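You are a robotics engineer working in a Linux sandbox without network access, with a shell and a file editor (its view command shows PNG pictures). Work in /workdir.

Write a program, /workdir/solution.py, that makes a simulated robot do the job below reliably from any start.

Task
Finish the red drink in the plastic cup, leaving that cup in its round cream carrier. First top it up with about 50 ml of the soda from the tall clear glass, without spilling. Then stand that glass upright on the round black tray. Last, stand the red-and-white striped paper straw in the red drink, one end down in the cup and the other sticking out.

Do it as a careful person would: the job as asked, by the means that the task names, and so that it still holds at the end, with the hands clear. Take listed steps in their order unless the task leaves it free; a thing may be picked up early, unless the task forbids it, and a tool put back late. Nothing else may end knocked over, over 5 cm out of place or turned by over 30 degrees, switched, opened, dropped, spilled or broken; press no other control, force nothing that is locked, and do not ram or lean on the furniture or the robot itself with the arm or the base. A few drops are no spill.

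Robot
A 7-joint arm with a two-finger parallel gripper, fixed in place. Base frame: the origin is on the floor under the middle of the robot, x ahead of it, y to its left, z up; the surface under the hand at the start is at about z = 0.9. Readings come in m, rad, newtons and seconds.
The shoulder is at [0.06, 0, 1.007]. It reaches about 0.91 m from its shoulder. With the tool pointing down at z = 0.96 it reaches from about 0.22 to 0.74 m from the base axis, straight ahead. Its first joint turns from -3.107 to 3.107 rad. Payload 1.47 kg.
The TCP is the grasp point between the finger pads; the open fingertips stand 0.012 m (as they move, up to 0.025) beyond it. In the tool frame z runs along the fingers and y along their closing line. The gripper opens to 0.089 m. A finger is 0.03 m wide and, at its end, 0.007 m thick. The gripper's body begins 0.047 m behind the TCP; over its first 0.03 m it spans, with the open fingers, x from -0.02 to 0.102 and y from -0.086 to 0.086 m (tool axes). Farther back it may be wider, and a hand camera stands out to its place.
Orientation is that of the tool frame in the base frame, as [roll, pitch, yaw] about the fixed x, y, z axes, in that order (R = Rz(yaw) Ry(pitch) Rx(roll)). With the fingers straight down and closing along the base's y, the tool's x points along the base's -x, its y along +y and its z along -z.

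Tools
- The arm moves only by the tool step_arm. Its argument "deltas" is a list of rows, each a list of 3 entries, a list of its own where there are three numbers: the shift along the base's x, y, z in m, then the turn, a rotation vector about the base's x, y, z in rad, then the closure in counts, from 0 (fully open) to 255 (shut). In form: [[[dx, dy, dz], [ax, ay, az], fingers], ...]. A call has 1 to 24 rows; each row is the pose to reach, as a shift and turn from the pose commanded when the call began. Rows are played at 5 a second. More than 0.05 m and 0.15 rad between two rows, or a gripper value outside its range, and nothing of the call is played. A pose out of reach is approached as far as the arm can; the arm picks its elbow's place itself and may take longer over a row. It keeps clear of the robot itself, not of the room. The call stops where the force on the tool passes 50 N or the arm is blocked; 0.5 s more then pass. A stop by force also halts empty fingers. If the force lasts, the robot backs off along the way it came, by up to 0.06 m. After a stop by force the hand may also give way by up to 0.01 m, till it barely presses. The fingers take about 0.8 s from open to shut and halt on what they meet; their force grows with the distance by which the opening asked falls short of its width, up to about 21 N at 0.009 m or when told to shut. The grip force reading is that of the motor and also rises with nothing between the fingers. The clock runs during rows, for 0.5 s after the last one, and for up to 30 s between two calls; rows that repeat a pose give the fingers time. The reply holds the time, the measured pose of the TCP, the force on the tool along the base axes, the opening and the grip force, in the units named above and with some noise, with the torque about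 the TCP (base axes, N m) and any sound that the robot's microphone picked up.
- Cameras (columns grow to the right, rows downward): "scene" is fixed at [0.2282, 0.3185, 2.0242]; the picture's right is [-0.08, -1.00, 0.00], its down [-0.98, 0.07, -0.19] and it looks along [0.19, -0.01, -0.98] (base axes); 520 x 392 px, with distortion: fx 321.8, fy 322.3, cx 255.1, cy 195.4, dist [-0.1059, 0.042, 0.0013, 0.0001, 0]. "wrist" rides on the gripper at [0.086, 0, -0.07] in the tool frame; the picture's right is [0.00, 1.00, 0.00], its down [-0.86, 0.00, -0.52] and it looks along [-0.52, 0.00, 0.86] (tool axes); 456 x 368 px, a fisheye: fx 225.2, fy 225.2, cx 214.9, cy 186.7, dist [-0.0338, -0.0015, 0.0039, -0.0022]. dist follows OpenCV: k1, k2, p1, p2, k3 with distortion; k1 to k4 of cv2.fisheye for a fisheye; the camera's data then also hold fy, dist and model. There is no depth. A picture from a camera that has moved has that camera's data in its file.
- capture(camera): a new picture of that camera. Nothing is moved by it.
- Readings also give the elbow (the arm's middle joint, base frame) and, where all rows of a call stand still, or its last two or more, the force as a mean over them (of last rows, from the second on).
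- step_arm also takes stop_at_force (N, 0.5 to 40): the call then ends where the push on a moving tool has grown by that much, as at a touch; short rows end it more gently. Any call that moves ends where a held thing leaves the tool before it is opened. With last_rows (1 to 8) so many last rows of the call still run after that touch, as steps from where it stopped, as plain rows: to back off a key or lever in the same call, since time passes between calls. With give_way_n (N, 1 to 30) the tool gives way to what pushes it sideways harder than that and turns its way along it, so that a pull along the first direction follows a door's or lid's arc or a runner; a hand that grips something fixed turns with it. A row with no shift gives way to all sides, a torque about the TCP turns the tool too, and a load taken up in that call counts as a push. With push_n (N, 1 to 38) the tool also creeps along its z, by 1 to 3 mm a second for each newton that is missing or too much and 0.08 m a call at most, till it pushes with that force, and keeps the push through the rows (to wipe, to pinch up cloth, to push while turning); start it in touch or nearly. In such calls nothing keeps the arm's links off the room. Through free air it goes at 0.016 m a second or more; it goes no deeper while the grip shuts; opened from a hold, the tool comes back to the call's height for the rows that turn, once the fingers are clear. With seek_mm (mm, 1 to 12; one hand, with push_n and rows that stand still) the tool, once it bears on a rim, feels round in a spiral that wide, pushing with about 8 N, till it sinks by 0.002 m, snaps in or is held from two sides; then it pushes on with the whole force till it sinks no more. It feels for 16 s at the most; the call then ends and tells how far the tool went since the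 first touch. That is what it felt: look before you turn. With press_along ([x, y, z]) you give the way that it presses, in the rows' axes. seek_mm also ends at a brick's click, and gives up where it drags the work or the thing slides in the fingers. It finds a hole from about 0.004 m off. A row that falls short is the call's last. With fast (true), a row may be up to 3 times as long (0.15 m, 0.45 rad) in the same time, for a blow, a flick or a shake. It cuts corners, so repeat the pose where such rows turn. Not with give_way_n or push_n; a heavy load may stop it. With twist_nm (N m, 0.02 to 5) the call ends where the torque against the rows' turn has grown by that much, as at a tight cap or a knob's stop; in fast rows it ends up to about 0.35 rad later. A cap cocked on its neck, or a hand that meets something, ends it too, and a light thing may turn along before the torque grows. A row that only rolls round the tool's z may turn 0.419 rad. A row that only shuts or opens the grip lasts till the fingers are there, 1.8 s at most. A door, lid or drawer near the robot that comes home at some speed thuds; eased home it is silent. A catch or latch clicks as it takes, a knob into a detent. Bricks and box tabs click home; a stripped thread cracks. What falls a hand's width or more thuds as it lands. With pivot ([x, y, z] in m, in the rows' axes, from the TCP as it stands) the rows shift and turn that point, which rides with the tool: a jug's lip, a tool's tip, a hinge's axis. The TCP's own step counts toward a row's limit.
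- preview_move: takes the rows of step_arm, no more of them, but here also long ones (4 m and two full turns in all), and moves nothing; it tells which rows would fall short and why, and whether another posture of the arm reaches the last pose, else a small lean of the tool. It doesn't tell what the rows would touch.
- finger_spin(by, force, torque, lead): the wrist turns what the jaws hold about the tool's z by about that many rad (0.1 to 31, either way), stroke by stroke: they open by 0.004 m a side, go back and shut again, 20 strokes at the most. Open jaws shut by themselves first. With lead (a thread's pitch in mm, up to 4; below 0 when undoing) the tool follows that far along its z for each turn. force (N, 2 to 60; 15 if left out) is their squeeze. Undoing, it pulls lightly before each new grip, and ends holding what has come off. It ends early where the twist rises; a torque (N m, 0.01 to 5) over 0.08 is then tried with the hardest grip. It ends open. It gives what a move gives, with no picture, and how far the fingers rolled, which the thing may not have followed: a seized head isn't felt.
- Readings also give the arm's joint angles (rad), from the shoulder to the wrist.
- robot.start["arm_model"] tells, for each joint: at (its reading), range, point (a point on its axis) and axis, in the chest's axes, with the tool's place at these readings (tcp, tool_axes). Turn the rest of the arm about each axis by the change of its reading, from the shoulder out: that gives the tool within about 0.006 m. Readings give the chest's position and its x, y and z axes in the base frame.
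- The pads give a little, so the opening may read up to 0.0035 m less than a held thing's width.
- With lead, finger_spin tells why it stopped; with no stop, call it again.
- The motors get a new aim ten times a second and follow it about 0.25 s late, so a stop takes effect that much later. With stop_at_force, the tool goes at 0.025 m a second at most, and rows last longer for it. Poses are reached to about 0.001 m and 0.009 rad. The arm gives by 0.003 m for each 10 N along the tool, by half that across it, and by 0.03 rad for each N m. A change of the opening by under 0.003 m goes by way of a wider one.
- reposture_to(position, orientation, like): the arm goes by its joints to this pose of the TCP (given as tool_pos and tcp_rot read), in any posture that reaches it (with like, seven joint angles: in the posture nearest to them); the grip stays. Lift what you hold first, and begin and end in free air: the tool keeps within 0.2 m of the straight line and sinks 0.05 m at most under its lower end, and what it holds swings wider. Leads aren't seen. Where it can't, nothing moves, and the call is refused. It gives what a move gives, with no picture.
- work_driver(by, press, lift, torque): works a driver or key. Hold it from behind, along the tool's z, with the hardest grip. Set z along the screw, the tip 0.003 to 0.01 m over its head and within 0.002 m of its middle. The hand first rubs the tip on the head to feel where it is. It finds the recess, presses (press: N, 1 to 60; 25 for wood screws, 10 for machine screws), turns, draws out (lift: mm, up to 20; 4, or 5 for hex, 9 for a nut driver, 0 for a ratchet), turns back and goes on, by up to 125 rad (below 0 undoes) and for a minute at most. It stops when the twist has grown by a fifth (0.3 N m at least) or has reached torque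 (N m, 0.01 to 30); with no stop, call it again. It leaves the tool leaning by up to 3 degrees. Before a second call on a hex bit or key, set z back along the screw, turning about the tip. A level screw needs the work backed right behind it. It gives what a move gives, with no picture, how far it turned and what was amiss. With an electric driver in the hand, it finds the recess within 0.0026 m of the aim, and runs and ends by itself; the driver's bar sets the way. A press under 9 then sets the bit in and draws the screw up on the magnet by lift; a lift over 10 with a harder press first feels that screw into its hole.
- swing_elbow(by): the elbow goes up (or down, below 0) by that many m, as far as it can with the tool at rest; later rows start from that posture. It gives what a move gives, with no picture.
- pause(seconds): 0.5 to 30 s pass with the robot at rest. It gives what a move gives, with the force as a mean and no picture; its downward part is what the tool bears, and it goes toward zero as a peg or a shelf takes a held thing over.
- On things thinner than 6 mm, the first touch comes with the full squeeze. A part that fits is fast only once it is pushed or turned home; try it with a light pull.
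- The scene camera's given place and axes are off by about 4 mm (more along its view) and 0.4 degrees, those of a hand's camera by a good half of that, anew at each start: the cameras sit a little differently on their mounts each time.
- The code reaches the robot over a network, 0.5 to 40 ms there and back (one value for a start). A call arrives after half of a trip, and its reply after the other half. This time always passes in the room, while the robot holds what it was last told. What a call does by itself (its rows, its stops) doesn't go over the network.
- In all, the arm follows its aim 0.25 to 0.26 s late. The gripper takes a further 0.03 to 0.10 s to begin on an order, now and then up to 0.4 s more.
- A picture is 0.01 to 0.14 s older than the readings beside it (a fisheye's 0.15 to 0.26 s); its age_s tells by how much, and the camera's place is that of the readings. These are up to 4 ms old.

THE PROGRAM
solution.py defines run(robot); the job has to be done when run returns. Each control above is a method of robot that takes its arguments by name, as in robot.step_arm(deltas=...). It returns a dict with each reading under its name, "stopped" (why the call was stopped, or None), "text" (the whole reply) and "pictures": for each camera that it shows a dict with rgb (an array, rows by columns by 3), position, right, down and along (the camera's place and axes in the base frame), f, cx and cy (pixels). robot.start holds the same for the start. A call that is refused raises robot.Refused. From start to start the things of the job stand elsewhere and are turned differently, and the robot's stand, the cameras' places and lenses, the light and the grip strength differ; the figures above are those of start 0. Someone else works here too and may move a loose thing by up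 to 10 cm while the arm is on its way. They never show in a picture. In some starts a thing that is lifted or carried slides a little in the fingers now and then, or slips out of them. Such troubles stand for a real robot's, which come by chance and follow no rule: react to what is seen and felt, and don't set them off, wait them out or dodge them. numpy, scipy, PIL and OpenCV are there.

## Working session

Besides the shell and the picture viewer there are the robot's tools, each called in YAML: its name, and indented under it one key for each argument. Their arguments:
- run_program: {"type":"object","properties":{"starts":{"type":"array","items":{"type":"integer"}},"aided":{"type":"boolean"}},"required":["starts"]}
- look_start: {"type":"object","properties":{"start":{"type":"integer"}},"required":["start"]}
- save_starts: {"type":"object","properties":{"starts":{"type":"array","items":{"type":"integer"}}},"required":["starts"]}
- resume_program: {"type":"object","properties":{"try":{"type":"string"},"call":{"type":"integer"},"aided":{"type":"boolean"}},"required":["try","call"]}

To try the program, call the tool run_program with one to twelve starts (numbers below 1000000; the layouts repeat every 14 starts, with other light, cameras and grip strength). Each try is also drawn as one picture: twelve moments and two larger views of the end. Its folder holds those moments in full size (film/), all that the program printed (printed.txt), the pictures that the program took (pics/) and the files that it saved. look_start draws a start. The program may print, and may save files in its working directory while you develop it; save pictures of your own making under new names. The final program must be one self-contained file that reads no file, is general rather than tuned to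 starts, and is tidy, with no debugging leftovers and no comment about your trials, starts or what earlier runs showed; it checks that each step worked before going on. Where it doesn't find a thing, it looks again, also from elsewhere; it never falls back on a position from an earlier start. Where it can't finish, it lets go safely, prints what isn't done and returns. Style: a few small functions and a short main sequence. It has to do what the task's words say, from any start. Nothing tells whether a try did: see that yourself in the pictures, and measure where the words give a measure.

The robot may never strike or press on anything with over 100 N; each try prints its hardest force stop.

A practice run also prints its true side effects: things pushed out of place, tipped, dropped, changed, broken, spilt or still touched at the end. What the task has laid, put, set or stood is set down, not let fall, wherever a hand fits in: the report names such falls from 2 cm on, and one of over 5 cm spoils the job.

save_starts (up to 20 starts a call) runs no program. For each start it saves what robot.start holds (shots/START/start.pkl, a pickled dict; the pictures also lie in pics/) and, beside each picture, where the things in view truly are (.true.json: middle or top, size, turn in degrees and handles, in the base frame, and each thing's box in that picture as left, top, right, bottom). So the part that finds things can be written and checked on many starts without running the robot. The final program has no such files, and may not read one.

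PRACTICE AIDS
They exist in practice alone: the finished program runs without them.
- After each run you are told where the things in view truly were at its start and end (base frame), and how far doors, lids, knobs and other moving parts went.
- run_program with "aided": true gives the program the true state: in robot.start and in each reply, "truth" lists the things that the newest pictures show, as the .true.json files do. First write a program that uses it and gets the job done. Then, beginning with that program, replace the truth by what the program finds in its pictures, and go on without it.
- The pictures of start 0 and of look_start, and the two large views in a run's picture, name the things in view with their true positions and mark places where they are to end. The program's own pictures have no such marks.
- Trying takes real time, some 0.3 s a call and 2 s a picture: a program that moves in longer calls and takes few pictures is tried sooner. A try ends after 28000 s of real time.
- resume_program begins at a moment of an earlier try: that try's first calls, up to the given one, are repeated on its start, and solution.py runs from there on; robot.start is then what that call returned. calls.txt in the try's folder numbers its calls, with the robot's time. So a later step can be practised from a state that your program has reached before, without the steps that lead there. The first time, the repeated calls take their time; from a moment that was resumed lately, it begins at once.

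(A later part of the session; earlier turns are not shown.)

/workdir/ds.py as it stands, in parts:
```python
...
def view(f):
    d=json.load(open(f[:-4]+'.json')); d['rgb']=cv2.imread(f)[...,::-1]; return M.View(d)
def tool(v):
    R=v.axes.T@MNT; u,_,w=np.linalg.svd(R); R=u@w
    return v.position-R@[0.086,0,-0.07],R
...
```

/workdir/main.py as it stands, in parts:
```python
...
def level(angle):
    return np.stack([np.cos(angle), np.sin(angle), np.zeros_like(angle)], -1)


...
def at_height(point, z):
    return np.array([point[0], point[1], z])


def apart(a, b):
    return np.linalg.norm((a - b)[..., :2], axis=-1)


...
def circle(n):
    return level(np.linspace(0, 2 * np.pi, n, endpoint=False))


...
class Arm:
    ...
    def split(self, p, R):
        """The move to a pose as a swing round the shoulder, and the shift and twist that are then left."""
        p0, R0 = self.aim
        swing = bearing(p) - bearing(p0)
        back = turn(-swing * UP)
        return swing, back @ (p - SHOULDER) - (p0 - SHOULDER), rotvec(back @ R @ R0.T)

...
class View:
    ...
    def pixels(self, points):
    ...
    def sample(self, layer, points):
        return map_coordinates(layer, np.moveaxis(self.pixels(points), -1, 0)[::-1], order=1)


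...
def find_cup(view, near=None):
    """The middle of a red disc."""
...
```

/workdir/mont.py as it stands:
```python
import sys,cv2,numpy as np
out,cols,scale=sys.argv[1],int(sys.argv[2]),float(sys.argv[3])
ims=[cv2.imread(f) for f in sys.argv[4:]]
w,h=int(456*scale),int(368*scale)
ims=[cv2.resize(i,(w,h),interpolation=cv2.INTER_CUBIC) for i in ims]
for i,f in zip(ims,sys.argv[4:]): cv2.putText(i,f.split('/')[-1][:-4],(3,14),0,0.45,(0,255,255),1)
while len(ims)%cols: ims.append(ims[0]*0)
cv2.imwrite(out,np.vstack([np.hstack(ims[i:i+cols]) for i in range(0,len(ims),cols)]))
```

run_program:
  starts: [1,3,4,5,6,8,11,13]
  aided: true

```text
start 1: the program ran to its end; ended at 346 s after 234 calls; force stops 0; side effects: none; picture: runs/017_start1/film.png
truly, at the start (base frame, m): tall glass middle [0.585, 0.463, 0.975], turned -157.0 degrees; red cup middle [0.709, 0.204, 0.911], turned -44.0 degrees; tray top [0.355, 0.666, 0.904], turned -47.0 degrees; paper straw middle [0.241, 0.356, 0.903], turned -27.0 degrees
truly, at the end (base frame, m): tall glass middle [0.353, 0.671, 0.979], turned -124.0 degrees; red cup middle [0.709, 0.204, 0.911], turned -44.0 degrees; tray top [0.355, 0.666, 0.904], turned -47.0 degrees; paper straw middle [0.684, 0.213, 0.947], turned -20.0 degrees; lane one cup carrier middle [0.708, 0.205, 0.836], slid to 0.587 (shut 0.0, open 0.587)
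truly, parts that move: lane one cup carrier slides from 0 (shut) to 587 (open) mm: 587 at the start, 587 to 587 on the way, 587 at the end
forced slip at [0.599 0.383 1.017] 46.1
top_up: the glass has slid too far in the fingers
about 50 ml of soda poured
top True left -2
forced slip at [0.542 0.436 1.017] 133.1
glass_to_tray: the glass has slid too far in the fingers
tray True left -5 224.2
T317 result True truly True [0.682 0.199 0.948] [-0.503 -0.044  0.863]
exp trouble exp: missed
T346 result True truly True [0.684 0.213 0.947] [-0.475  0.173  0.863]

start 3: the program ran to its end; ended at 558 s after 358 calls; force stops 0; side effects: none; picture: runs/017_start3/film.png
truly, at the start (base frame, m): tall glass middle [0.711, 0.459, 0.975], turned -79.0 degrees; red cup middle [0.709, 0.133, 0.911], turned -44.0 degrees; tray top [0.255, 0.582, 0.905], turned 37.0 degrees; paper straw middle [0.502, 0.248, 0.903], turned 128.0 degrees
truly, at the end (base frame, m): tall glass middle [0.256, 0.58, 0.98], turned -23.0 degrees; red cup middle [0.709, 0.133, 0.911], turned -44.0 degrees; tray top [0.255, 0.582, 0.905], turned 37.0 degrees; paper straw middle [0.683, 0.132, 0.948], turned -177.0 degrees; lane one cup carrier middle [0.708, 0.134, 0.836], slid to 0.587 (shut 0.0, open 0.587)
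truly, parts that move: lane one cup carrier slides from 0 (shut) to 587 (open) mm: 587 at the start, 587 to 587 on the way, 587 at the end
forced slip at [0.691 0.377 1.017] 47.4
top_up: the glass has slid too far in the fingers
about 50 ml of soda poured
top True left -3
forced slip at [0.547 0.324 1.017] 136.7
glass_to_tray: the glass has slid too far in the fingers
tray True left -7 236.5
straw_to_cup: the straw has been moved
T354 result True truly True [0.683 0.131 0.948] [-0.505 -0.018  0.863]
forced 0.49 -> [0.634 0.173 0.946] [-0.776  0.43   0.462]
straw_to_cup: the straw does not sit square in the fingers
T558 result True truly True [0.683 0.132 0.948] [-0.505 -0.026  0.863]

start 4: the program ran to its end; ended at 512 s after 333 calls; force stops 0; side effects: none; picture: runs/017_start4/film.png
truly, at the start (base frame, m): tall glass middle [0.45, -0.096, 0.975], turned 94.0 degrees; red cup middle [0.545, -0.408, 0.911], turned -89.0 degrees; tray top [0.502, 0.219, 0.904], turned -83.0 degrees; paper straw middle [0.325, -0.093, 0.903], turned -128.0 degrees; round tray middle [0.502, 0.219, 0.912], turned -83.0 degrees
truly, at the end (base frame, m): tall glass middle [0.508, 0.231, 0.98], turned 138.0 degrees; red cup middle [0.545, -0.408, 0.911], turned -89.0 degrees; tray top [0.502, 0.219, 0.904], turned -83.0 degrees; paper straw middle [0.53, -0.386, 0.948], turned -53.0 degrees; lane one cup carrier middle [0.545, -0.406, 0.836], slid to 0.587 (shut 0.0, open 0.587)
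truly, parts that move: lane one cup carrier slides from 0 (shut) to 587 (open) mm: 587 at the start, 587 to 587 on the way, 587 at the end; lane one key slides from 0 (shut) to 4 (open) mm: -0 at the start, -0 to -0 on the way, -0 at the end
forced slip at [ 0.48  -0.154  1.017] 47.4
top_up: the glass has slid too far in the fingers
about 50 ml of soda poured
top True left -2
forced slip at [0.578 0.013 1.025] 140.7
glass_to_tray: the glass has slid too far in the fingers
tray True left -4 226.1
T315 result True truly True [ 0.53  -0.386  0.948] [-0.318  0.393  0.863]
forced 0.03 -> [ 0.621 -0.355  0.944] [0.634 0.634 0.442]
straw_to_cup: the straw does not sit square in the fingers
T512 result True truly True [ 0.53  -0.386  0.948] [-0.304  0.404  0.863]

start 5: the program ran to its end; ended at 527 s after 329 calls; force stops 0; side effects: none; picture: runs/017_start5/film.png
truly, at the start (base frame, m): tall glass middle [0.525, -0.122, 0.975], turned 9.0 degrees; red cup middle [0.545, -0.408, 0.911], turned -89.0 degrees; tray top [0.379, 0.229, 0.904], turned -93.0 degrees; paper straw middle [0.311, -0.178, 0.903], turned 46.0 degrees
truly, at the end (base frame, m): tall glass middle [0.376, 0.225, 0.979], turned 63.0 degrees; red cup middle [0.545, -0.408, 0.911], turned -89.0 degrees; tray top [0.379, 0.229, 0.904], turned -93.0 degrees; paper straw middle [0.529, -0.386, 0.948], turned 130.0 degrees; lane one cup carrier middle [0.545, -0.406, 0.836], slid to 0.587 (shut 0.0, open 0.587)
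truly, parts that move: lane one cup carrier slides from 0 (shut) to 587 (open) mm: 587 at the start, 587 to 587 on the way, 587 at the end; lane one key slides from 0 (shut) to 4 (open) mm: -0 at the start, -0 to -0 on the way, -0 at the end
forced slip at [ 0.525 -0.236  1.017] 56.1
top_up: the glass has slid too far in the fingers
about 50 ml of soda poured
top True left -1
forced slip at [ 0.543 -0.203  1.017] 126.1
glass_to_tray: the glass has slid too far in the fingers
tray True left -7 229.9
T319 result True truly True [ 0.529 -0.387  0.948] [-0.318  0.393  0.863]
forced 0.66 -> [ 0.495 -0.332  0.944] [-0.406  0.797  0.447]
straw_to_cup: the straw does not sit square in the fingers
T526 result True truly True [ 0.529 -0.386  0.948] [-0.325  0.387  0.863]

start 6: the program ran to its end; ended at 491 s after 299 calls; force stops 0; side effects: none; picture: runs/017_start6/film.png
truly, at the start (base frame, m): tall glass middle [0.729, 0.415, 0.975], turned 23.0 degrees; red cup middle [0.744, 0.098, 0.911], turned -44.0 degrees; tray top [0.447, 0.498, 0.904], turned -44.0 degrees; paper straw middle [0.345, 0.129, 0.903], turned 125.0 degrees
truly, at the end (base frame, m): tall glass middle [0.434, 0.504, 0.979], turned 51.0 degrees; red cup middle [0.744, 0.098, 0.911], turned -44.0 degrees; tray top [0.447, 0.498, 0.904], turned -44.0 degrees; paper straw middle [0.719, 0.105, 0.948], turned -11.0 degrees; lane one cup carrier middle [0.743, 0.099, 0.836], slid to 0.587 (shut 0.0, open 0.587)
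truly, parts that move: lane one cup carrier slides from 0 (shut) to 587 (open) mm: 587 at the start, 587 to 587 on the way, 587 at the end
forced slip at [0.669 0.208 1.017] 56.3
about 50 ml of soda poured
top True left -2
glass_to_tray: the glass has slid too far in the fingers
forced slip at [0.491 0.45  1.025] 146.2
tray True left -2 172.2
T265 result True truly True [0.719 0.105 0.948] [-0.503  0.107  0.858]
forced 0.87 -> [0.672 0.077 0.949] [-0.834 -0.239  0.497]
straw_to_cup: the straw does not sit square in the fingers
T491 result True truly True [0.719 0.105 0.948] [-0.496  0.096  0.863]

start 8: the program ran to its end; ended at 420 s after 292 calls; force stops 0; side effects: none; picture: runs/017_start8/film.png
truly, at the start (base frame, m): tall glass middle [0.484, 0.383, 0.975], turned 143.0 degrees; red cup middle [0.709, 0.133, 0.911], turned -44.0 degrees; tray top [0.21, 0.561, 0.905], turned -136.0 degrees; paper straw middle [0.358, 0.316, 0.903], turned 14.0 degrees
truly, at the end (base frame, m): tall glass middle [0.209, 0.553, 0.98], turned 177.0 degrees; red cup middle [0.709, 0.133, 0.911], turned -44.0 degrees; tray top [0.21, 0.561, 0.905], turned -136.0 degrees; paper straw middle [0.683, 0.133, 0.948], turned -179.0 degrees; lane one cup carrier middle [0.708, 0.134, 0.836], slid to 0.587 (shut 0.0, open 0.587)
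truly, parts that move: lane one cup carrier slides from 0 (shut) to 587 (open) mm: 587 at the start, 587 to 587 on the way, 587 at the end
top_up: the glass has slid too far in the fingers
forced slip at [0.573 0.254 1.017] 109.0
top_up: the glass has slid too far in the fingers
about 50 ml of soda poured
top True left -1
forced slip at [0.575 0.259 1.022] 177.1
glass_to_tray: the glass has slid too far in the fingers
tray True left -8 281.1
straw_to_cup: the arm stopped: stopped in row 1: the held thing left the tool; the commanded pose is now the measured one
T420 result True truly True [0.683 0.133 0.948] [-0.505 -0.009  0.863]

start 11: the program ran to its end; ended at 440 s after 286 calls; force stops 0; side effects: none; picture: runs/017_start11/film.png
truly, at the start (base frame, m): tall glass middle [0.666, 0.385, 0.975], turned 16.0 degrees; red cup middle [0.708, 0.134, 0.911], turned 157.0 degrees; tray top [0.136, 0.447, 0.904], turned 130.0 degrees; paper straw middle [0.327, 0.198, 0.903], turned 95.0 degrees
truly, at the end (base frame, m): tall glass middle [0.144, 0.455, 0.979], turned 78.0 degrees; red cup middle [0.708, 0.134, 0.911], turned 157.0 degrees; tray top [0.136, 0.447, 0.904], turned 130.0 degrees; paper straw middle [0.681, 0.133, 0.947], turned -178.0 degrees; lane one cup carrier middle [0.708, 0.134, 0.836], slid to 0.587 (shut 0.0, open 0.587)
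truly, parts that move: lane one cup carrier slides from 0 (shut) to 587 (open) mm: 587 at the start, 587 to 587 on the way, 587 at the end
forced slip at [0.598 0.181 1.017] 64.5
about 50 ml of soda poured
top True left 0
glass_to_tray: the glass has slid too far in the fingers
forced slip at [0.362 0.401 1.025] 145.4
tray True left -4 179.4
straw_to_cup: the arm stopped: stopped in row 7: the held thing left the tool; the commanded pose is now the measured one
T318 result True truly True [0.681 0.133 0.947] [-0.522 -0.018  0.853]
exp trouble the arm stopped: stopped in row 8: the held thing left the tool; the commanded pose is now the measured one
T440 result True truly True [0.681 0.133 0.947] [-0.522 -0.018  0.853]

start 13: the program ran to its end; ended at 520 s after 332 calls; force stops 0; side effects: none; picture: runs/017_start13/film.png
truly, at the start (base frame, m): tall glass middle [0.538, 0.387, 0.975], turned -94.0 degrees; red cup middle [0.709, 0.133, 0.911], turned -44.0 degrees; tray top [0.146, 0.465, 0.904], turned 36.0 degrees; paper straw middle [0.389, 0.255, 0.903], turned 56.0 degrees; round tray middle [0.146, 0.465, 0.912], turned 36.0 degrees
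truly, at the end (base frame, m): tall glass middle [0.148, 0.464, 0.979], turned -56.0 degrees; red cup middle [0.709, 0.133, 0.911], turned -44.0 degrees; tray top [0.146, 0.465, 0.904], turned 36.0 degrees; paper straw middle [0.682, 0.132, 0.948], turned -176.0 degrees; lane one cup carrier middle [0.708, 0.134, 0.836], slid to 0.587 (shut 0.0, open 0.587)
truly, parts that move: lane one cup carrier slides from 0 (shut) to 587 (open) mm: 587 at the start, 587 to 587 on the way, 587 at the end
forced slip at [0.588 0.248 1.017] 52.3
top_up: the glass has slid too far in the fingers
about 50 ml of soda poured
top True left -1
forced slip at [0.44  0.367 1.017] 132.4
glass_to_tray: the glass has slid too far in the fingers
tray True left -6 229.1
T320 result True truly True [0.682 0.131 0.948] [-0.514 -0.009  0.858]
forced 0.20 -> [0.674 0.203 0.948] [-0.3    0.823  0.482]
straw_to_cup: the straw does not sit square in the fingers
T520 result True truly True [0.682 0.132 0.948] [-0.521 -0.036  0.853]
```

```bash
cd /workdir && python - <<'E'
import ast,re
s=open('main.py').read(); t=ast.parse(s)
names=set()
for n in ast.walk(t):
    if isinstance(n,(ast.FunctionDef,ast.ClassDef)): names.add(n.name)
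    if isinstance(n,(ast.Import,ast.ImportFrom)): names|={a.asname or a.name for a in n.names}
for n in t.body:
    if isinstance(n,ast.Assign):
        names|={x.id for x in ast.walk(n.targets[0]) if isinstance(x,ast.Name)}
print('unused',[n for n in names if len(re.findall(r'\b'+n+r'\b',s))<2])
print(max(map(len,s.split('\n'))), 'truth' in s, 'open(' in s)
E
cp main.py solution.py; cp main.py main_v4.py
```

```text
unused []
117 False False
```

run_program:
  starts: [100,101,102,103,104,105,106,107,108,109,110,111]

```text
start 100: the program ran to its end; ended at 836 s after 261 calls; force stops 0; side effects: none; picture: runs/018_start100/film.png
truly, at the start (base frame, m): tall glass middle [0.419, 0.393, 0.975], turned 8.0 degrees; red cup middle [0.674, 0.168, 0.911], turned -44.0 degrees; tray top [0.268, 0.659, 0.905], turned 32.0 degrees; paper straw middle [0.253, 0.344, 0.903], turned -46.0 degrees
truly, at the end (base frame, m): tall glass middle [0.274, 0.668, 0.979], turned 41.0 degrees; red cup middle [0.674, 0.168, 0.911], turned -44.0 degrees; tray top [0.268, 0.659, 0.904], turned 32.0 degrees; paper straw middle [0.647, 0.167, 0.948], turned 8.0 degrees; lane one cup carrier middle [0.672, 0.169, 0.836], slid to 0.587 (shut 0.0, open 0.587)
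truly, parts that move: lane one cup carrier slides from 0 (shut) to 587 (open) mm: 587 at the start, 587 to 587 on the way, 587 at the end
about 52 ml of soda poured
straw_to_cup: the arm stopped: stopped in row 10: the held thing left the tool; the commanded pose is now the measured one
straw_to_cup: the straw is not in the fingers
done

start 101: the program ran to its end; ended at 1707 s after 1021 calls; force stops 0; side effects: none; picture: runs/018_start101/film.png
truly, at the start (base frame, m): tall glass middle [0.711, 0.459, 0.975], turned -79.0 degrees; red cup middle [0.709, 0.133, 0.911], turned -44.0 degrees; tray top [0.255, 0.582, 0.905], turned 37.0 degrees; paper straw middle [0.502, 0.248, 0.903], turned 128.0 degrees
truly, at the end (base frame, m): tall glass middle [0.254, 0.577, 0.98], turned -40.0 degrees; red cup middle [0.709, 0.133, 0.911], turned -44.0 degrees; tray top [0.255, 0.582, 0.905], turned 37.0 degrees; paper straw middle [0.69, 0.047, 0.945], turned 73.0 degrees
truly, parts that move: lane one cup carrier slides from 0 (shut) to 587 (open) mm: 587 at the start, 587 to 587 on the way, 587 at the end
about 48 ml of soda poured
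straw_to_cup: the straw does not stand in the cup
straw_to_cup: the straw does not sit square in the fingers
straw_to_cup: the straw does not stand in the cup
straw_to_cup: the cup is nowhere to be seen
straw_to_cup: the cup is nowhere to be seen
straw_to_cup: the cup is nowhere to be seen
straw_to_cup: the cup is nowhere to be seen
straw_to_cup: the cup is nowhere to be seen
straw_to_cup: the cup is nowhere to be seen
straw_to_cup: the cup is nowhere to be seen
straw_to_cup: the cup is nowhere to be seen
straw_to_cup: the cup is nowhere to be seen
straw_to_cup: the cup is nowhere to be seen
straw_to_cup: the cup is nowhere to be seen
straw_to_cup: the cup is nowhere to be seen
straw_to_cup: the cup is nowhere to be seen
straw_to_cup: the cup is nowhere to be seen
straw_to_cup: the cup is nowhere to be seen
straw_to_cup: the cup is nowhere to be seen
straw_to_cup: the cup is nowhere to be seen
not done: stand the straw in the drink

start 102: the program ran to its end; ended at 1530 s after 991 calls; force stops 0; side effects: none; picture: runs/018_start102/film.png
truly, at the start (base frame, m): tall glass middle [0.45, -0.096, 0.975], turned 94.0 degrees; red cup middle [0.545, -0.408, 0.911], turned -89.0 degrees; tray top [0.502, 0.219, 0.904], turned -83.0 degrees; paper straw middle [0.325, -0.093, 0.903], turned -128.0 degrees; round tray middle [0.502, 0.219, 0.912], turned -83.0 degrees
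truly, at the end (base frame, m): tall glass middle [0.509, 0.213, 0.979], turned 127.0 degrees; red cup middle [0.545, -0.408, 0.911], turned -89.0 degrees; tray top [0.502, 0.219, 0.905], turned -83.0 degrees; paper straw middle [0.532, -0.201, 0.903], turned -153.0 degrees; round tray middle [0.502, 0.219, 0.913], turned -83.0 degrees
truly, parts that move: lane one cup carrier slides from 0 (shut) to 587 (open) mm: 587 at the start, 587 to 587 on the way, 587 at the end; lane one key slides from 0 (shut) to 4 (open) mm: -0 at the start, -0 to -0 on the way, -0 at the end
about 54 ml of soda poured
straw_to_cup: the straw does not stand in the cup
straw_to_cup: the straw does not sit square in the fingers
straw_to_cup: the cup is nowhere to be seen
straw_to_cup: the cup is nowhere to be seen
straw_to_cup: the cup is nowhere to be seen
straw_to_cup: the cup is nowhere to be seen
straw_to_cup: the cup is nowhere to be seen
straw_to_cup: the cup is nowhere to be seen
straw_to_cup: the cup is nowhere to be seen
straw_to_cup: the cup is nowhere to be seen
straw_to_cup: the cup is nowhere to be seen
straw_to_cup: the cup is nowhere to be seen
straw_to_cup: the cup is nowhere to be seen
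straw_to_cup: the cup is nowhere to be seen
straw_to_cup: the cup is nowhere to be seen
straw_to_cup: the cup is nowhere to be seen
straw_to_cup: the cup is nowhere to be seen
straw_to_cup: the cup is nowhere to be seen
straw_to_cup: the cup is nowhere to be seen
straw_to_cup: the cup is nowhere to be seen
not done: stand the straw in the drink

start 103: the program ran to its end; ended at 830 s after 268 calls; force stops 0; side effects: none; picture: runs/018_start103/film.png
truly, at the start (base frame, m): tall glass middle [0.525, -0.122, 0.975], turned 9.0 degrees; red cup middle [0.545, -0.408, 0.911], turned -89.0 degrees; tray top [0.379, 0.229, 0.904], turned -93.0 degrees; paper straw middle [0.311, -0.178, 0.903], turned 46.0 degrees; round tray middle [0.379, 0.229, 0.912], turned -93.0 degrees
truly, at the end (base frame, m): tall glass middle [0.383, 0.223, 0.979], turned 58.0 degrees; red cup middle [0.545, -0.408, 0.911], turned -89.0 degrees; tray top [0.379, 0.229, 0.904], turned -93.0 degrees; paper straw middle [0.527, -0.388, 0.948], turned 129.0 degrees; lane one cup carrier middle [0.545, -0.406, 0.836], slid to 0.587 (shut 0.0, open 0.587)
truly, parts that move: lane one cup carrier slides from 0 (shut) to 587 (open) mm: 587 at the start, 587 to 587 on the way, 587 at the end
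top_up: the glass has not come up with the hand
about 50 ml of soda poured
straw_to_cup: the straw is not in the fingers
done

start 104: the program ran to its end; ended at 930 s after 203 calls; force stops 0; side effects: none; picture: runs/018_start104/film.png
truly, at the start (base frame, m): tall glass middle [0.729, 0.415, 0.975], turned 23.0 degrees; red cup middle [0.744, 0.097, 0.911], turned -44.0 degrees; tray top [0.447, 0.498, 0.904], turned -44.0 degrees; paper straw middle [0.345, 0.129, 0.903], turned 125.0 degrees
truly, at the end (base frame, m): tall glass middle [0.449, 0.501, 0.979], turned 45.0 degrees; red cup middle [0.744, 0.097, 0.911], turned -44.0 degrees; tray top [0.447, 0.498, 0.904], turned -44.0 degrees; paper straw middle [0.719, 0.105, 0.948], turned -12.0 degrees; lane one cup carrier middle [0.743, 0.098, 0.836], slid to 0.587 (shut 0.0, open 0.587)
truly, parts that move: lane one cup carrier slides from 0 (shut) to 587 (open) mm: 587 at the start, 587 to 587 on the way, 587 at the end
about 54 ml of soda poured
done

start 105: the program ran to its end; ended at 855 s after 214 calls; force stops 0; side effects: none; picture: runs/018_start105/film.png
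truly, at the start (base frame, m): tall glass middle [0.595, 0.216, 0.975], turned 1.0 degrees; red cup middle [0.744, 0.097, 0.911], turned -44.0 degrees; tray top [0.295, 0.575, 0.905], turned 49.0 degrees; paper straw middle [0.41, 0.243, 0.903], turned -29.0 degrees; round tray middle [0.295, 0.575, 0.913], turned 49.0 degrees
truly, at the end (base frame, m): tall glass middle [0.293, 0.577, 0.98], turned 46.0 degrees; red cup middle [0.744, 0.097, 0.911], turned -44.0 degrees; tray top [0.295, 0.575, 0.905], turned 49.0 degrees; paper straw middle [0.719, 0.107, 0.948], turned 170.0 degrees; lane one cup carrier middle [0.743, 0.098, 0.836], slid to 0.587 (shut 0.0, open 0.587)
truly, parts that move: lane one cup carrier slides from 0 (shut) to 587 (open) mm: 587 at the start, 587 to 587 on the way, 587 at the end
about 44 ml of soda poured
straw_to_cup: the straw has been moved
done

start 106: the program ran to its end; ended at 772 s after 213 calls; force stops 0; side effects: none; picture: runs/018_start106/film.png
truly, at the start (base frame, m): tall glass middle [0.484, 0.383, 0.975], turned 143.0 degrees; red cup middle [0.709, 0.133, 0.911], turned -44.0 degrees; tray top [0.21, 0.561, 0.905], turned -136.0 degrees; paper straw middle [0.358, 0.316, 0.903], turned 14.0 degrees
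truly, at the end (base frame, m): tall glass middle [0.208, 0.567, 0.979], turned 177.0 degrees; red cup middle [0.709, 0.133, 0.911], turned -44.0 degrees; tray top [0.21, 0.561, 0.904], turned -136.0 degrees; paper straw middle [0.683, 0.133, 0.948], turned 178.0 degrees; lane one cup carrier middle [0.708, 0.134, 0.836], slid to 0.587 (shut 0.0, open 0.587)
truly, parts that move: lane one cup carrier slides from 0 (shut) to 587 (open) mm: 587 at the start, 587 to 587 on the way, 587 at the end
about 55 ml of soda poured
straw_to_cup: the straw has been moved
done

start 107: the program ran to its end; ended at 1861 s after 743 calls; force stops 0; side effects: none; picture: runs/018_start107/film.png
truly, at the start (base frame, m): tall glass middle [0.462, 0.392, 0.975], turned 141.0 degrees; red cup middle [0.709, 0.133, 0.911], turned -44.0 degrees; tray top [0.113, 0.47, 0.904], turned -135.0 degrees; paper straw middle [0.332, 0.262, 0.903], turned 67.0 degrees
truly, at the end (base frame, m): tall glass middle [0.113, 0.47, 0.979], turned -177.0 degrees; red cup middle [0.709, 0.133, 0.911], turned -44.0 degrees; tray top [0.113, 0.47, 0.904], turned -135.0 degrees; paper straw middle [0.622, 0.104, 0.944], turned -171.0 degrees; lane one cup carrier middle [0.708, 0.134, 0.836], slid to 0.587 (shut 0.0, open 0.587)
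truly, parts that move: lane one cup carrier slides from 0 (shut) to 587 (open) mm: 587 at the start, 587 to 587 on the way, 587 at the end
top_up: the controller broke the call off; the robot may have moved
about 47 ml of soda poured
straw_to_cup: the straw does not stand in the cup
straw_to_cup: the straw does not sit square in the fingers
straw_to_cup: the straw does not stand in the cup
straw_to_cup: there is no room for the hand at the straw
straw_to_cup: there is no room for the hand at the straw
straw_to_cup: there is no room for the hand at the straw
straw_to_cup: there is no room for the hand at the straw
straw_to_cup: there is no room for the hand at the straw
straw_to_cup: there is no room for the hand at the straw
straw_to_cup: there is no room for the hand at the straw
straw_to_cup: there is no room for the hand at the straw
straw_to_cup: there is no room for the hand at the straw
straw_to_cup: there is no room for the hand at the straw
straw_to_cup: there is no room for the hand at the straw
straw_to_cup: there is no room for the hand at the straw
straw_to_cup: there is no room for the hand at the straw
straw_to_cup: there is no room for the hand at the straw
straw_to_cup: there is no room for the hand at the straw
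straw_to_cup: there is no room for the hand at the straw
straw_to_cup: there is no room for the hand at the straw
not done: stand the straw in the drink

start 108: the program ran to its end; ended at 1545 s after 975 calls; force stops 0; side effects: none; picture: runs/018_start108/film.png
truly, at the start (base frame, m): tall glass middle [0.411, -0.268, 0.975], turned 163.0 degrees; red cup middle [0.545, -0.458, 0.911], turned -89.0 degrees; tray top [0.675, 0.162, 0.905], turned 160.0 degrees; paper straw middle [0.292, -0.11, 0.903], turned 59.0 degrees
truly, at the end (base frame, m): tall glass middle [0.667, 0.149, 0.979], turned -144.0 degrees; red cup middle [0.545, -0.458, 0.911], turned -89.0 degrees; paper straw middle [0.475, -0.382, 0.903], turned 99.0 degrees; round tray middle [0.675, 0.162, 0.912], turned 160.0 degrees
truly, parts that move: lane one cup carrier slides from 0 (shut) to 587 (open) mm: 587 at the start, 587 to 587 on the way, 587 at the end
about 44 ml of soda poured
straw_to_cup: the arm stopped: stopped in row 4: the held thing left the tool; the commanded pose is now the measured one
straw_to_cup: the straw does not sit square in the fingers
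straw_to_cup: the straw does not stand in the cup
straw_to_cup: the cup is nowhere to be seen
straw_to_cup: the cup is nowhere to be seen
straw_to_cup: the cup is nowhere to be seen
straw_to_cup: the cup is nowhere to be seen
straw_to_cup: the cup is nowhere to be seen
straw_to_cup: the cup is nowhere to be seen
straw_to_cup: the cup is nowhere to be seen
straw_to_cup: the cup is nowhere to be seen
straw_to_cup: the cup is nowhere to be seen
straw_to_cup: the cup is nowhere to be seen
straw_to_cup: the cup is nowhere to be seen
straw_to_cup: the cup is nowhere to be seen
straw_to_cup: the cup is nowhere to be seen
straw_to_cup: the cup is nowhere to be seen
straw_to_cup: the cup is nowhere to be seen
straw_to_cup: the cup is nowhere to be seen
straw_to_cup: the cup is nowhere to be seen
not done: stand the straw in the drink

start 109: the program ran to its end; ended at 784 s after 233 calls; force stops 0; side effects: none; picture: runs/018_start109/film.png
truly, at the start (base frame, m): tall glass middle [0.666, 0.385, 0.975], turned 16.0 degrees; red cup middle [0.708, 0.134, 0.911], turned 157.0 degrees; tray top [0.136, 0.447, 0.904], turned 130.0 degrees; paper straw middle [0.327, 0.198, 0.903], turned 95.0 degrees
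truly, at the end (base frame, m): tall glass middle [0.137, 0.453, 0.979], turned 79.0 degrees; red cup middle [0.708, 0.134, 0.911], turned 157.0 degrees; tray top [0.136, 0.447, 0.904], turned 130.0 degrees; paper straw middle [0.681, 0.137, 0.948], turned -177.0 degrees; lane one cup carrier middle [0.708, 0.134, 0.836], slid to 0.587 (shut 0.0, open 0.587)
truly, parts that move: lane one cup carrier slides from 0 (shut) to 587 (open) mm: 587 at the start, 587 to 587 on the way, 587 at the end
top_up: the glass has slid too far in the fingers
about 52 ml of soda poured
done

start 110: the program ran to its end; ended at 758 s after 201 calls; force stops 0; side effects: none; picture: runs/018_start110/film.png
truly, at the start (base frame, m): tall glass middle [0.428, 0.255, 0.975], turned -88.0 degrees; red cup middle [0.709, 0.133, 0.911], turned -44.0 degrees; tray top [0.259, 0.687, 0.905], turned 51.0 degrees; paper straw middle [0.461, 0.177, 0.903], turned -132.0 degrees
truly, at the end (base frame, m): tall glass middle [0.266, 0.698, 0.98], turned -51.0 degrees; red cup middle [0.709, 0.133, 0.911], turned -44.0 degrees; tray top [0.259, 0.687, 0.905], turned 51.0 degrees; paper straw middle [0.683, 0.133, 0.948], turned 2.0 degrees; lane one cup carrier middle [0.708, 0.134, 0.836], slid to 0.587 (shut 0.0, open 0.587)
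truly, parts that move: lane one cup carrier slides from 0 (shut) to 587 (open) mm: 587 at the start, 587 to 587 on the way, 587 at the end
about 58 ml of soda poured
done

start 111: the program ran to its end; ended at 838 s after 194 calls; force stops 0; side effects: none; picture: runs/018_start111/film.png
truly, at the start (base frame, m): tall glass middle [0.538, 0.387, 0.975], turned -94.0 degrees; red cup middle [0.709, 0.133, 0.911], turned -44.0 degrees; tray top [0.146, 0.465, 0.904], turned 36.0 degrees; paper straw middle [0.389, 0.255, 0.903], turned 56.0 degrees; round tray middle [0.146, 0.465, 0.912], turned 36.0 degrees
truly, at the end (base frame, m): tall glass middle [0.151, 0.459, 0.979], turned -54.0 degrees; red cup middle [0.709, 0.133, 0.911], turned -44.0 degrees; tray top [0.146, 0.465, 0.904], turned 36.0 degrees; paper straw middle [0.683, 0.133, 0.948], turned -178.0 degrees; lane one cup carrier middle [0.708, 0.134, 0.836], slid to 0.587 (shut 0.0, open 0.587)
truly, parts that move: lane one cup carrier slides from 0 (shut) to 587 (open) mm: 587 at the start, 587 to 587 on the way, 587 at the end
about 48 ml of soda poured
done
```

```bash
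cd /workdir; ls runs/018_start102/pics | grep png | tr '\n' ' ' | cut -c1-1500; echo; sed -n 150,260p runs/018_start102/calls.txt | cut -c1-150
```

```text
000_scene.png 000_wrist.png 002_scene.png 007_wrist.png 012_wrist.png 018_wrist.png 021_wrist.png 025_wrist.png 028_wrist.png 031_wrist.png 036_wrist.png 040_wrist.png 045_wrist.png 049_wrist.png 053_wrist.png 064_wrist.png 067_wrist.png 071_wrist.png 076_wrist.png 081_wrist.png 086_wrist.png 090_wrist.png 095_wrist.png 1000_wrist.png 1004_scene.png 1006_wrist.png 100_wrist.png 1010_scene.png 1012_wrist.png 1016_scene.png 1018_wrist.png 1022_scene.png 1024_wrist.png 104_wrist.png 109_wrist.png 122_wrist.png 134_wrist.png 140_scene.png 143_wrist.png 146_wrist.png 149_wrist.png 152_wrist.png 155_wrist.png 158_wrist.png 162_wrist.png 165_wrist.png 167_scene.png 173_wrist.png 178_wrist.png 182_wrist.png 189_wrist.png 197_wrist.png 202_wrist.png 205_wrist.png 210_wrist.png 221_wrist.png 228_wrist.png 235_wrist.png 240_wrist.png 243_wrist.png 249_wrist.png 252_wrist.png 261_wrist.png 274_wrist.png 278_scene.png 280_wrist.png 284_scene.png 286_wrist.png 290_scene.png 292_wrist.png 296_scene.png 298_wrist.png 302_scene.png 304_wrist.png 308_scene.png 310_wrist.png 316_wrist.png 320_scene.png 322_wrist.png 326_scene.png 328_wrist.png 332_scene.png 334_wrist.png 338_scene.png 340_wrist.png 344_scene.png 346_wrist.png 350_scene.png 352_wrist.png 358_wrist.png 362_scene.png 364_wrist.png 368_scene.png 370_wrist.png 374_scene.png 376_wrist.png 380_scene.png 382_wrist.png 386_scene.png 388_wrist.png 392_scene.png 394_wrist.png 400_wrist.png 404_scene.png 406_wrist.png 410_scene.png 412_wri

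150 650.6 s pause
151 650.6 s capture
152 653.1 s step_arm
153 656.6 s reposture_to
154 657.4 s step_arm
155 660.7 s step_arm
156 661.7 s pause
157 661.7 s capture
158 662.7 s step_arm
159 668.0 s step_arm
160 672.2 s step_arm
161 672.9 s step_arm
162 674.2 s step_arm
163 676.2 s step_arm
164 677.2 s pause
165 677.2 s capture
166 678.9 s step_arm
167 681.2 s step_arm
168 683.7 s step_arm
169 684.7 s pause
170 684.7 s capture
171 690.1 s step_arm
172 691.1 s pause
173 691.1 s capture
174 696.7 s step_arm
175 697.5 s step_arm
176 698.5 s pause
177 698.5 s capture
178 702.1 s step_arm
179 707.3 s step_arm
180 711.4 s step_arm
181 712.7 s step_arm
182 714.8 s step_arm
183 717.5 s step_arm
184 719.0 s step_arm
185 721.2 s step_arm
186 722.9 s step_arm
187 723.9 s pause
188 723.9 s capture
189 725.6 s step_arm
190 726.6 s step_arm
191 727.5 s step_arm
192 729.3 s reposture_to
193 730.0 s step_arm
194 731.0 s pause
195 731.0 s capture
196 732.5 s step_arm
197 733.9 s reposture_to
198 734.6 s step_arm
199 736.3 s step_arm
200 737.3 s pause
201 737.3 s capture
202 739.1 s step_arm
203 740.8 s reposture_to
204 741.5 s step_arm
205 742.5 s pause
206 742.5 s capture
207 746.1 s step_arm
208 747.1 s pause
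209 747.1 s capture
210 749.5 s step_arm
211 751.8 s reposture_to
212 752.5 s step_arm
213 755.8 s step_arm
214 756.8 s pause
215 756.8 s capture
216 758.9 s step_arm
217 759.9 s pause
218 759.9 s capture
219 761.0 s step_arm
220 766.3 s step_arm
221 770.6 s step_arm
222 771.3 s step_arm
223 773.0 s step_arm
224 775.0 s step_arm
225 776.0 s pause
226 776.0 s capture
227 777.8 s step_arm
228 781.5 s step_arm
229 785.0 s step_arm
230 786.4 s step_arm
231 791.7 s step_arm
232 794.1 s step_arm
233 795.4 s step_arm
234 796.3 s step_arm
235 800.0 s step_arm
236 801.5 s step_arm
237 806.4 s step_arm
238 807.4 s pause
239 807.4 s capture
240 810.1 s reposture_to
241 810.8 s step_arm
242 811.8 s pause
243 811.8 s capture
244 813.0 s pause
245 813.0 s capture
246 816.1 s reposture_to
247 817.5 s step_arm
248 818.5 s pause
249 818.5 s capture
250 819.8 s pause
251 819.8 s capture
252 821.6 s reposture_to
253 822.3 s step_arm
254 823.3 s pause
255 823.3 s capture
256 824.5 s pause
257 824.5 s capture
258 827.3 s reposture_to
259 828.0 s step_arm
260 829.1 s pause
```

View /workdir/runs/018_start102/film.png

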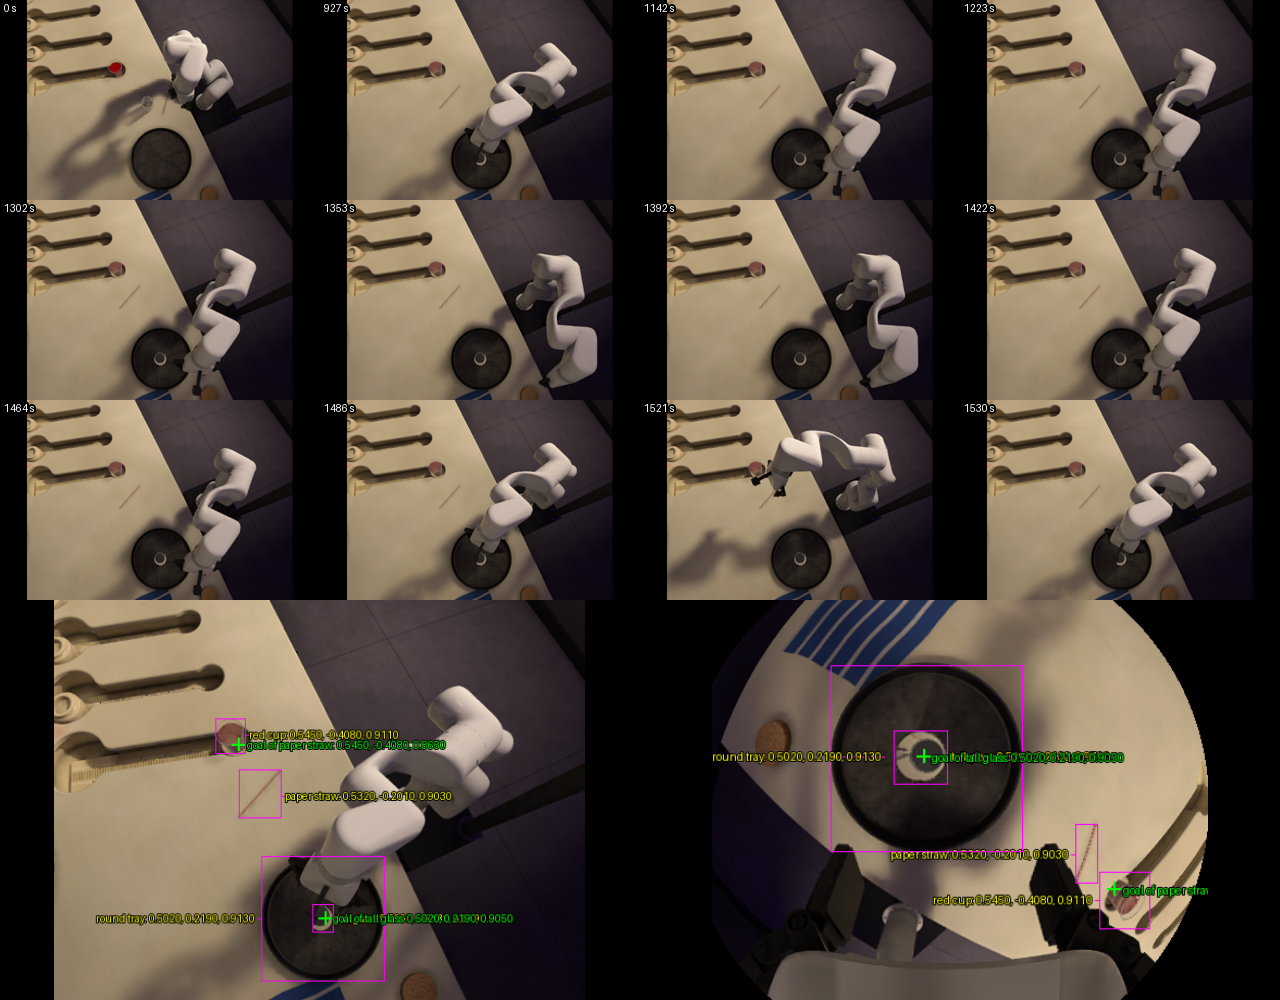

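```bash
cd /workdir && cat > t16.py <<'E'
import glob,sys,ds,numpy as np,main as M,re
def pics(run): return sorted(glob.glob(run+'/pics/*_wrist.png'),key=lambda f:int(f.split('/')[-1].split('_')[0]))
def cup(run):
    return {'100':[.674,.168],'101':[.709,.133],'102':[.545,-.408],'103':[.545,-.408],'104':[.744,.097],'105':[.744,.097],'106':[.709,.133],'107':[.709,.133],'108':[.545,-.458],'109':[.708,.134],'110':[.709,.133],'111':[.709,.133]}[run[-3:]]
if __name__=='__main__':
  for run in sorted(glob.glob('runs/018_*')):
    c=np.r_[cup(run),0]; out=[]
    for f in pics(run)[20:75]:
        v=ds.view(f); p,R=ds.tool(v); h=R[:,0]+R[:,2]; h=np.arctan2(h[1],h[0])
        if abs(p[2]-1.17)<0.004 and M.apart(p+0.05*M.level(h),c)<0.03:
            r=M.find_cup(v,c); out.append(f"{f[-13:-10]}:"+('None' if r is None else str(((r-c)[:2]*1000).round(0))))
    print(run,*out)
E
python t16.py; p=runs/018_start102/pics; python mont.py /tmp/m.png 4 1.0 $p/007_wrist.png $p/182_wrist.png $p/210_wrist.png $p/221_wrist.png $p/228_wrist.png $p/235_wrist.png $p/240_wrist.png $p/274_wrist.png
```

```text
runs/018_start100 182:[-0.  2.] 209:[-0.  2.] 245:[-0.  2.]
runs/018_start101 187:[-1.  1.] 236:[1. 1.] 247:[1. 1.] 286:[-1.  1.] 350:None 392:None
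runs/018_start102 178:[-0. -0.] 228:[ 1. -1.] 240:[ 1. -1.] 274:None 316:None 358:None 400:None
runs/018_start103 228:[-2. -1.] 254:[-1. -1.]
runs/018_start104 196:[-1.  3.]
runs/018_start105 182:[4. 2.] 200:[4. 2.]
runs/018_start106 181:[0. 2.] 199:[-0.  2.]
runs/018_start107 132:[-2.  0.]
runs/018_start108 171:[ 2. -1.] 198:[ 2. -1.] 242:[ 2. -1.] 300:None 342:None 384:None 426:None
runs/018_start109 228:[0. 3.]
runs/018_start110 185:[2. 0.]
runs/018_start111 182:[-1. -1.]
```

View /tmp/m.png

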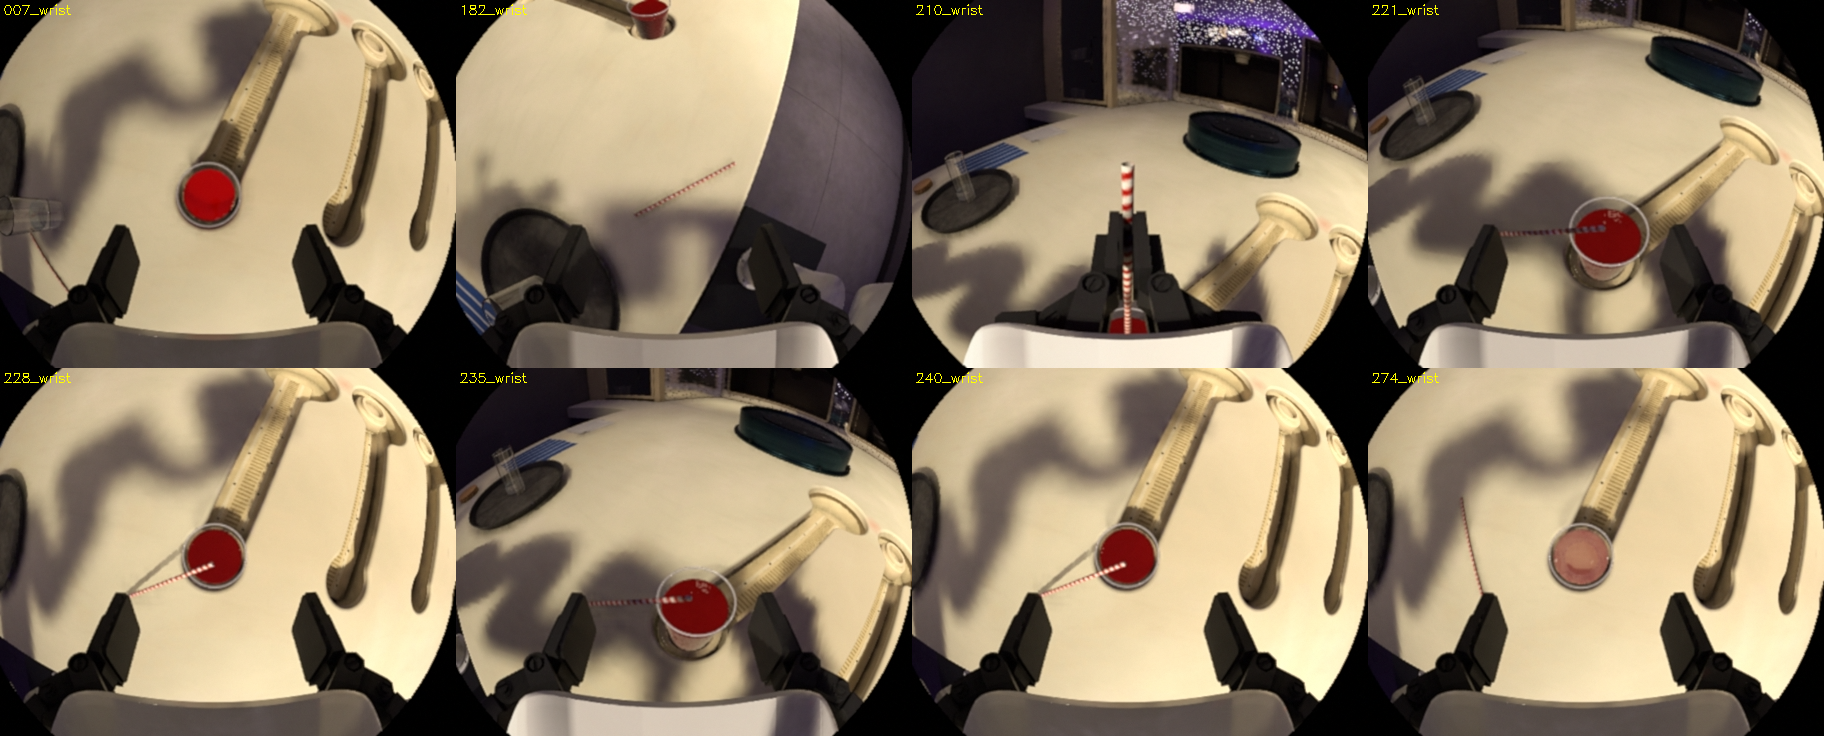

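```bash
cd /workdir && cat runs/018_start102/pics/274_wrist.json; echo; cat > t17.py <<'E'
import glob,sys,ds,numpy as np,main as M,re,t16
for run in sorted(glob.glob('runs/018_*')):
    c=np.r_[t16.cup(run),0]; out=[]
    calls=[l.split() for l in open(run+'/calls.txt') if re.match(r'\d+ ',l)]
    caps=[(int(l[0]),float(l[1])) for l in calls if l[3]=='capture']
    fs=sorted((f for f in glob.glob(run+'/pics/*.png') if '/000_' not in f),key=lambda f:int(f.split('/')[-1].split('_')[0]))
    for f,(n,t) in list(zip(fs,caps))[:90]:
        v=ds.view(f)
        pts=M.at_height(c,0.945)+0.018*M.circle(12); px=v.pixels(pts)
        if 'scene' not in f:
            p,R=ds.tool(v)
            if p[2]<1.07 or (np.linalg.norm(px-v.centre,axis=1)>100).any(): continue
        r=np.median(v.sample(v.image[...,0]-v.image[...,1],pts))
        out.append(f"{f.split('/')[-1][:5]}#{n}@{t:.0f}:{r:.1f}")
    print(run,len(fs),len(caps),*out[:22],'\n')
E
python t17.py
```

```text
{"position": [0.5273, -0.4133, 1.2751], "right": [0.1716, -0.9852, 0.0041], "down": [-0.9834, -0.1715, -0.0597], "along": [0.0596, 0.0063, -0.9982], "f": 225.2, "cx": 214.9, "cy": 186.7, "fy": 225.2, "dist": [-0.0338, -0.0015, 0.0039, -0.0022], "model": "fisheye", "age_s": 0.197}
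runs/018_start100 58 58 002_s#2@1:2.3 007_w#6@9:2.3 141_s#111@588:1.8 171_s#140@634:1.8 182_w#151@653:1.8 209_w#177@697:1.9 215_w#183@703:1.8 245_w#211@747:1.8 251_w#217@753:1.7 296_w#260@834:1.8 

runs/018_start101 286 286 002_s#2@1:2.1 007_w#6@11:2.2 149_s#117@685:1.8 176_s#143@729:1.8 187_w#154@751:1.8 230_w#195@833:1.7 236_w#201@842:1.7 242_w#207@848:1.8 247_w#212@853:1.8 255_w#219@861:1.7 286_w#249@922:1.8 292_w#255@928:1.8 343_w#304@1011:0.6 350_w#311@1018:0.3 354_s#315@1023:0.5 360_s#321@1030:0.4 366_s#327@1036:0.4 372_s#333@1042:0.4 378_s#339@1048:0.4 384_s#345@1053:0.4 392_w#353@1060:0.3 396_s#357@1064:0.5 

runs/018_start102 286 286 002_s#2@1:2.3 007_w#6@10:2.3 140_s#110@581:1.8 167_s#136@624:1.8 178_w#147@644:1.8 221_w#188@724:1.8 228_w#195@731:1.8 235_w#201@737:1.8 240_w#206@742:1.8 243_w#209@747:1.8 274_w#239@807:0.4 278_s#243@812:0.4 284_s#249@818:0.4 290_s#255@823:0.4 296_s#261@829:0.4 302_s#267@835:0.4 308_s#273@840:0.4 316_w#281@849:0.4 320_s#285@853:0.4 326_s#291@860:0.4 332_s#297@866:0.4 338_s#303@871:0.4 

runs/018_start103 62 62 002_s#2@1:2.3 007_w#6@12:2.3 057_w#48@64:2.3 190_s#155@639:1.8 217_s#181@683:1.8 228_w#192@702:1.8 254_w#217@740:1.8 260_w#223@747:1.5 306_w#267@828:1.6 

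runs/018_start104 47 47 002_s#2@1:2.2 007_w#6@10:2.2 162_s#127@791:1.9 185_s#150@827:1.8 196_w#161@848:1.8 239_w#202@928:1.6 

runs/018_start105 49 49 002_s#2@1:2.3 007_w#6@11:2.3 141_s#111@674:1.9 171_s#140@722:1.9 182_w#151@743:1.9 200_w#168@770:1.9 247_w#213@854:1.9 

runs/018_start106 50 50 002_s#2@1:2.3 007_w#6@10:2.3 140_s#110@589:1.8 170_s#139@638:1.8 181_w#150@659:1.8 199_w#167@686:1.9 246_w#212@770:1.7 

runs/018_start107 153 153 002_s#2@1:2.3 007_w#6@12:2.3 132_w#108@347:1.8 319_s#275@1212:1.8 348_s#304@1263:1.8 359_w#315@1285:1.8 403_w#358@1362:1.8 410_w#365@1369:1.8 416_w#371@1375:1.8 421_w#376@1381:1.8 425_w#380@1385:1.8 

runs/018_start108 275 275 002_s#2@1:2.2 007_w#6@10:2.3 133_s#104@585:1.8 160_s#130@628:1.8 171_w#141@647:1.8 198_w#167@693:1.8 205_w#173@699:1.8 242_w#209@766:1.8 248_w#215@772:1.8 293_w#258@846:0.5 300_w#265@854:0.4 304_s#269@857:0.4 310_s#275@863:0.4 316_s#281@869:0.4 322_s#287@876:0.4 328_s#293@881:0.4 334_s#299@886:0.4 342_w#307@893:0.4 346_s#311@897:0.4 352_s#317@904:0.4 358_s#323@910:0.4 364_s#329@917:0.4 

runs/018_start109 56 56 002_s#2@1:1.8 007_w#6@10:1.8 061_w#50@69:1.8 190_s#153@642:1.8 217_s#179@686:1.8 228_w#190@707:1.8 272_w#232@783:1.8 

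runs/018_start110 48 48 002_s#2@1:2.1 007_w#6@9:2.3 141_s#111@603:1.7 174_s#143@655:1.8 185_w#154@676:1.8 189_s#158@680:1.2 233_w#200@756:1.8 

runs/018_start111 45 45 002_s#2@1:2.3 007_w#6@9:2.3 144_s#113@695:1.8 171_s#139@740:1.8 182_w#150@760:1.8 227_w#193@836:1.9 
```

```bash
cd /workdir && ls runs/018_start100/film; python mont.py /tmp/m.png 6 0.66 $(for r in runs/018_*; do ls $r/pics/*_wrist.png | sort -t/ -k4 -n | tail -1; done)
```

```text
00_0s.png
01_19s.png
02_36s.png
03_91s.png
04_198s.png
05_232s.png
06_291s.png
07_384s.png
08_517s.png
09_620s.png
10_704s.png
11_836s.png
```

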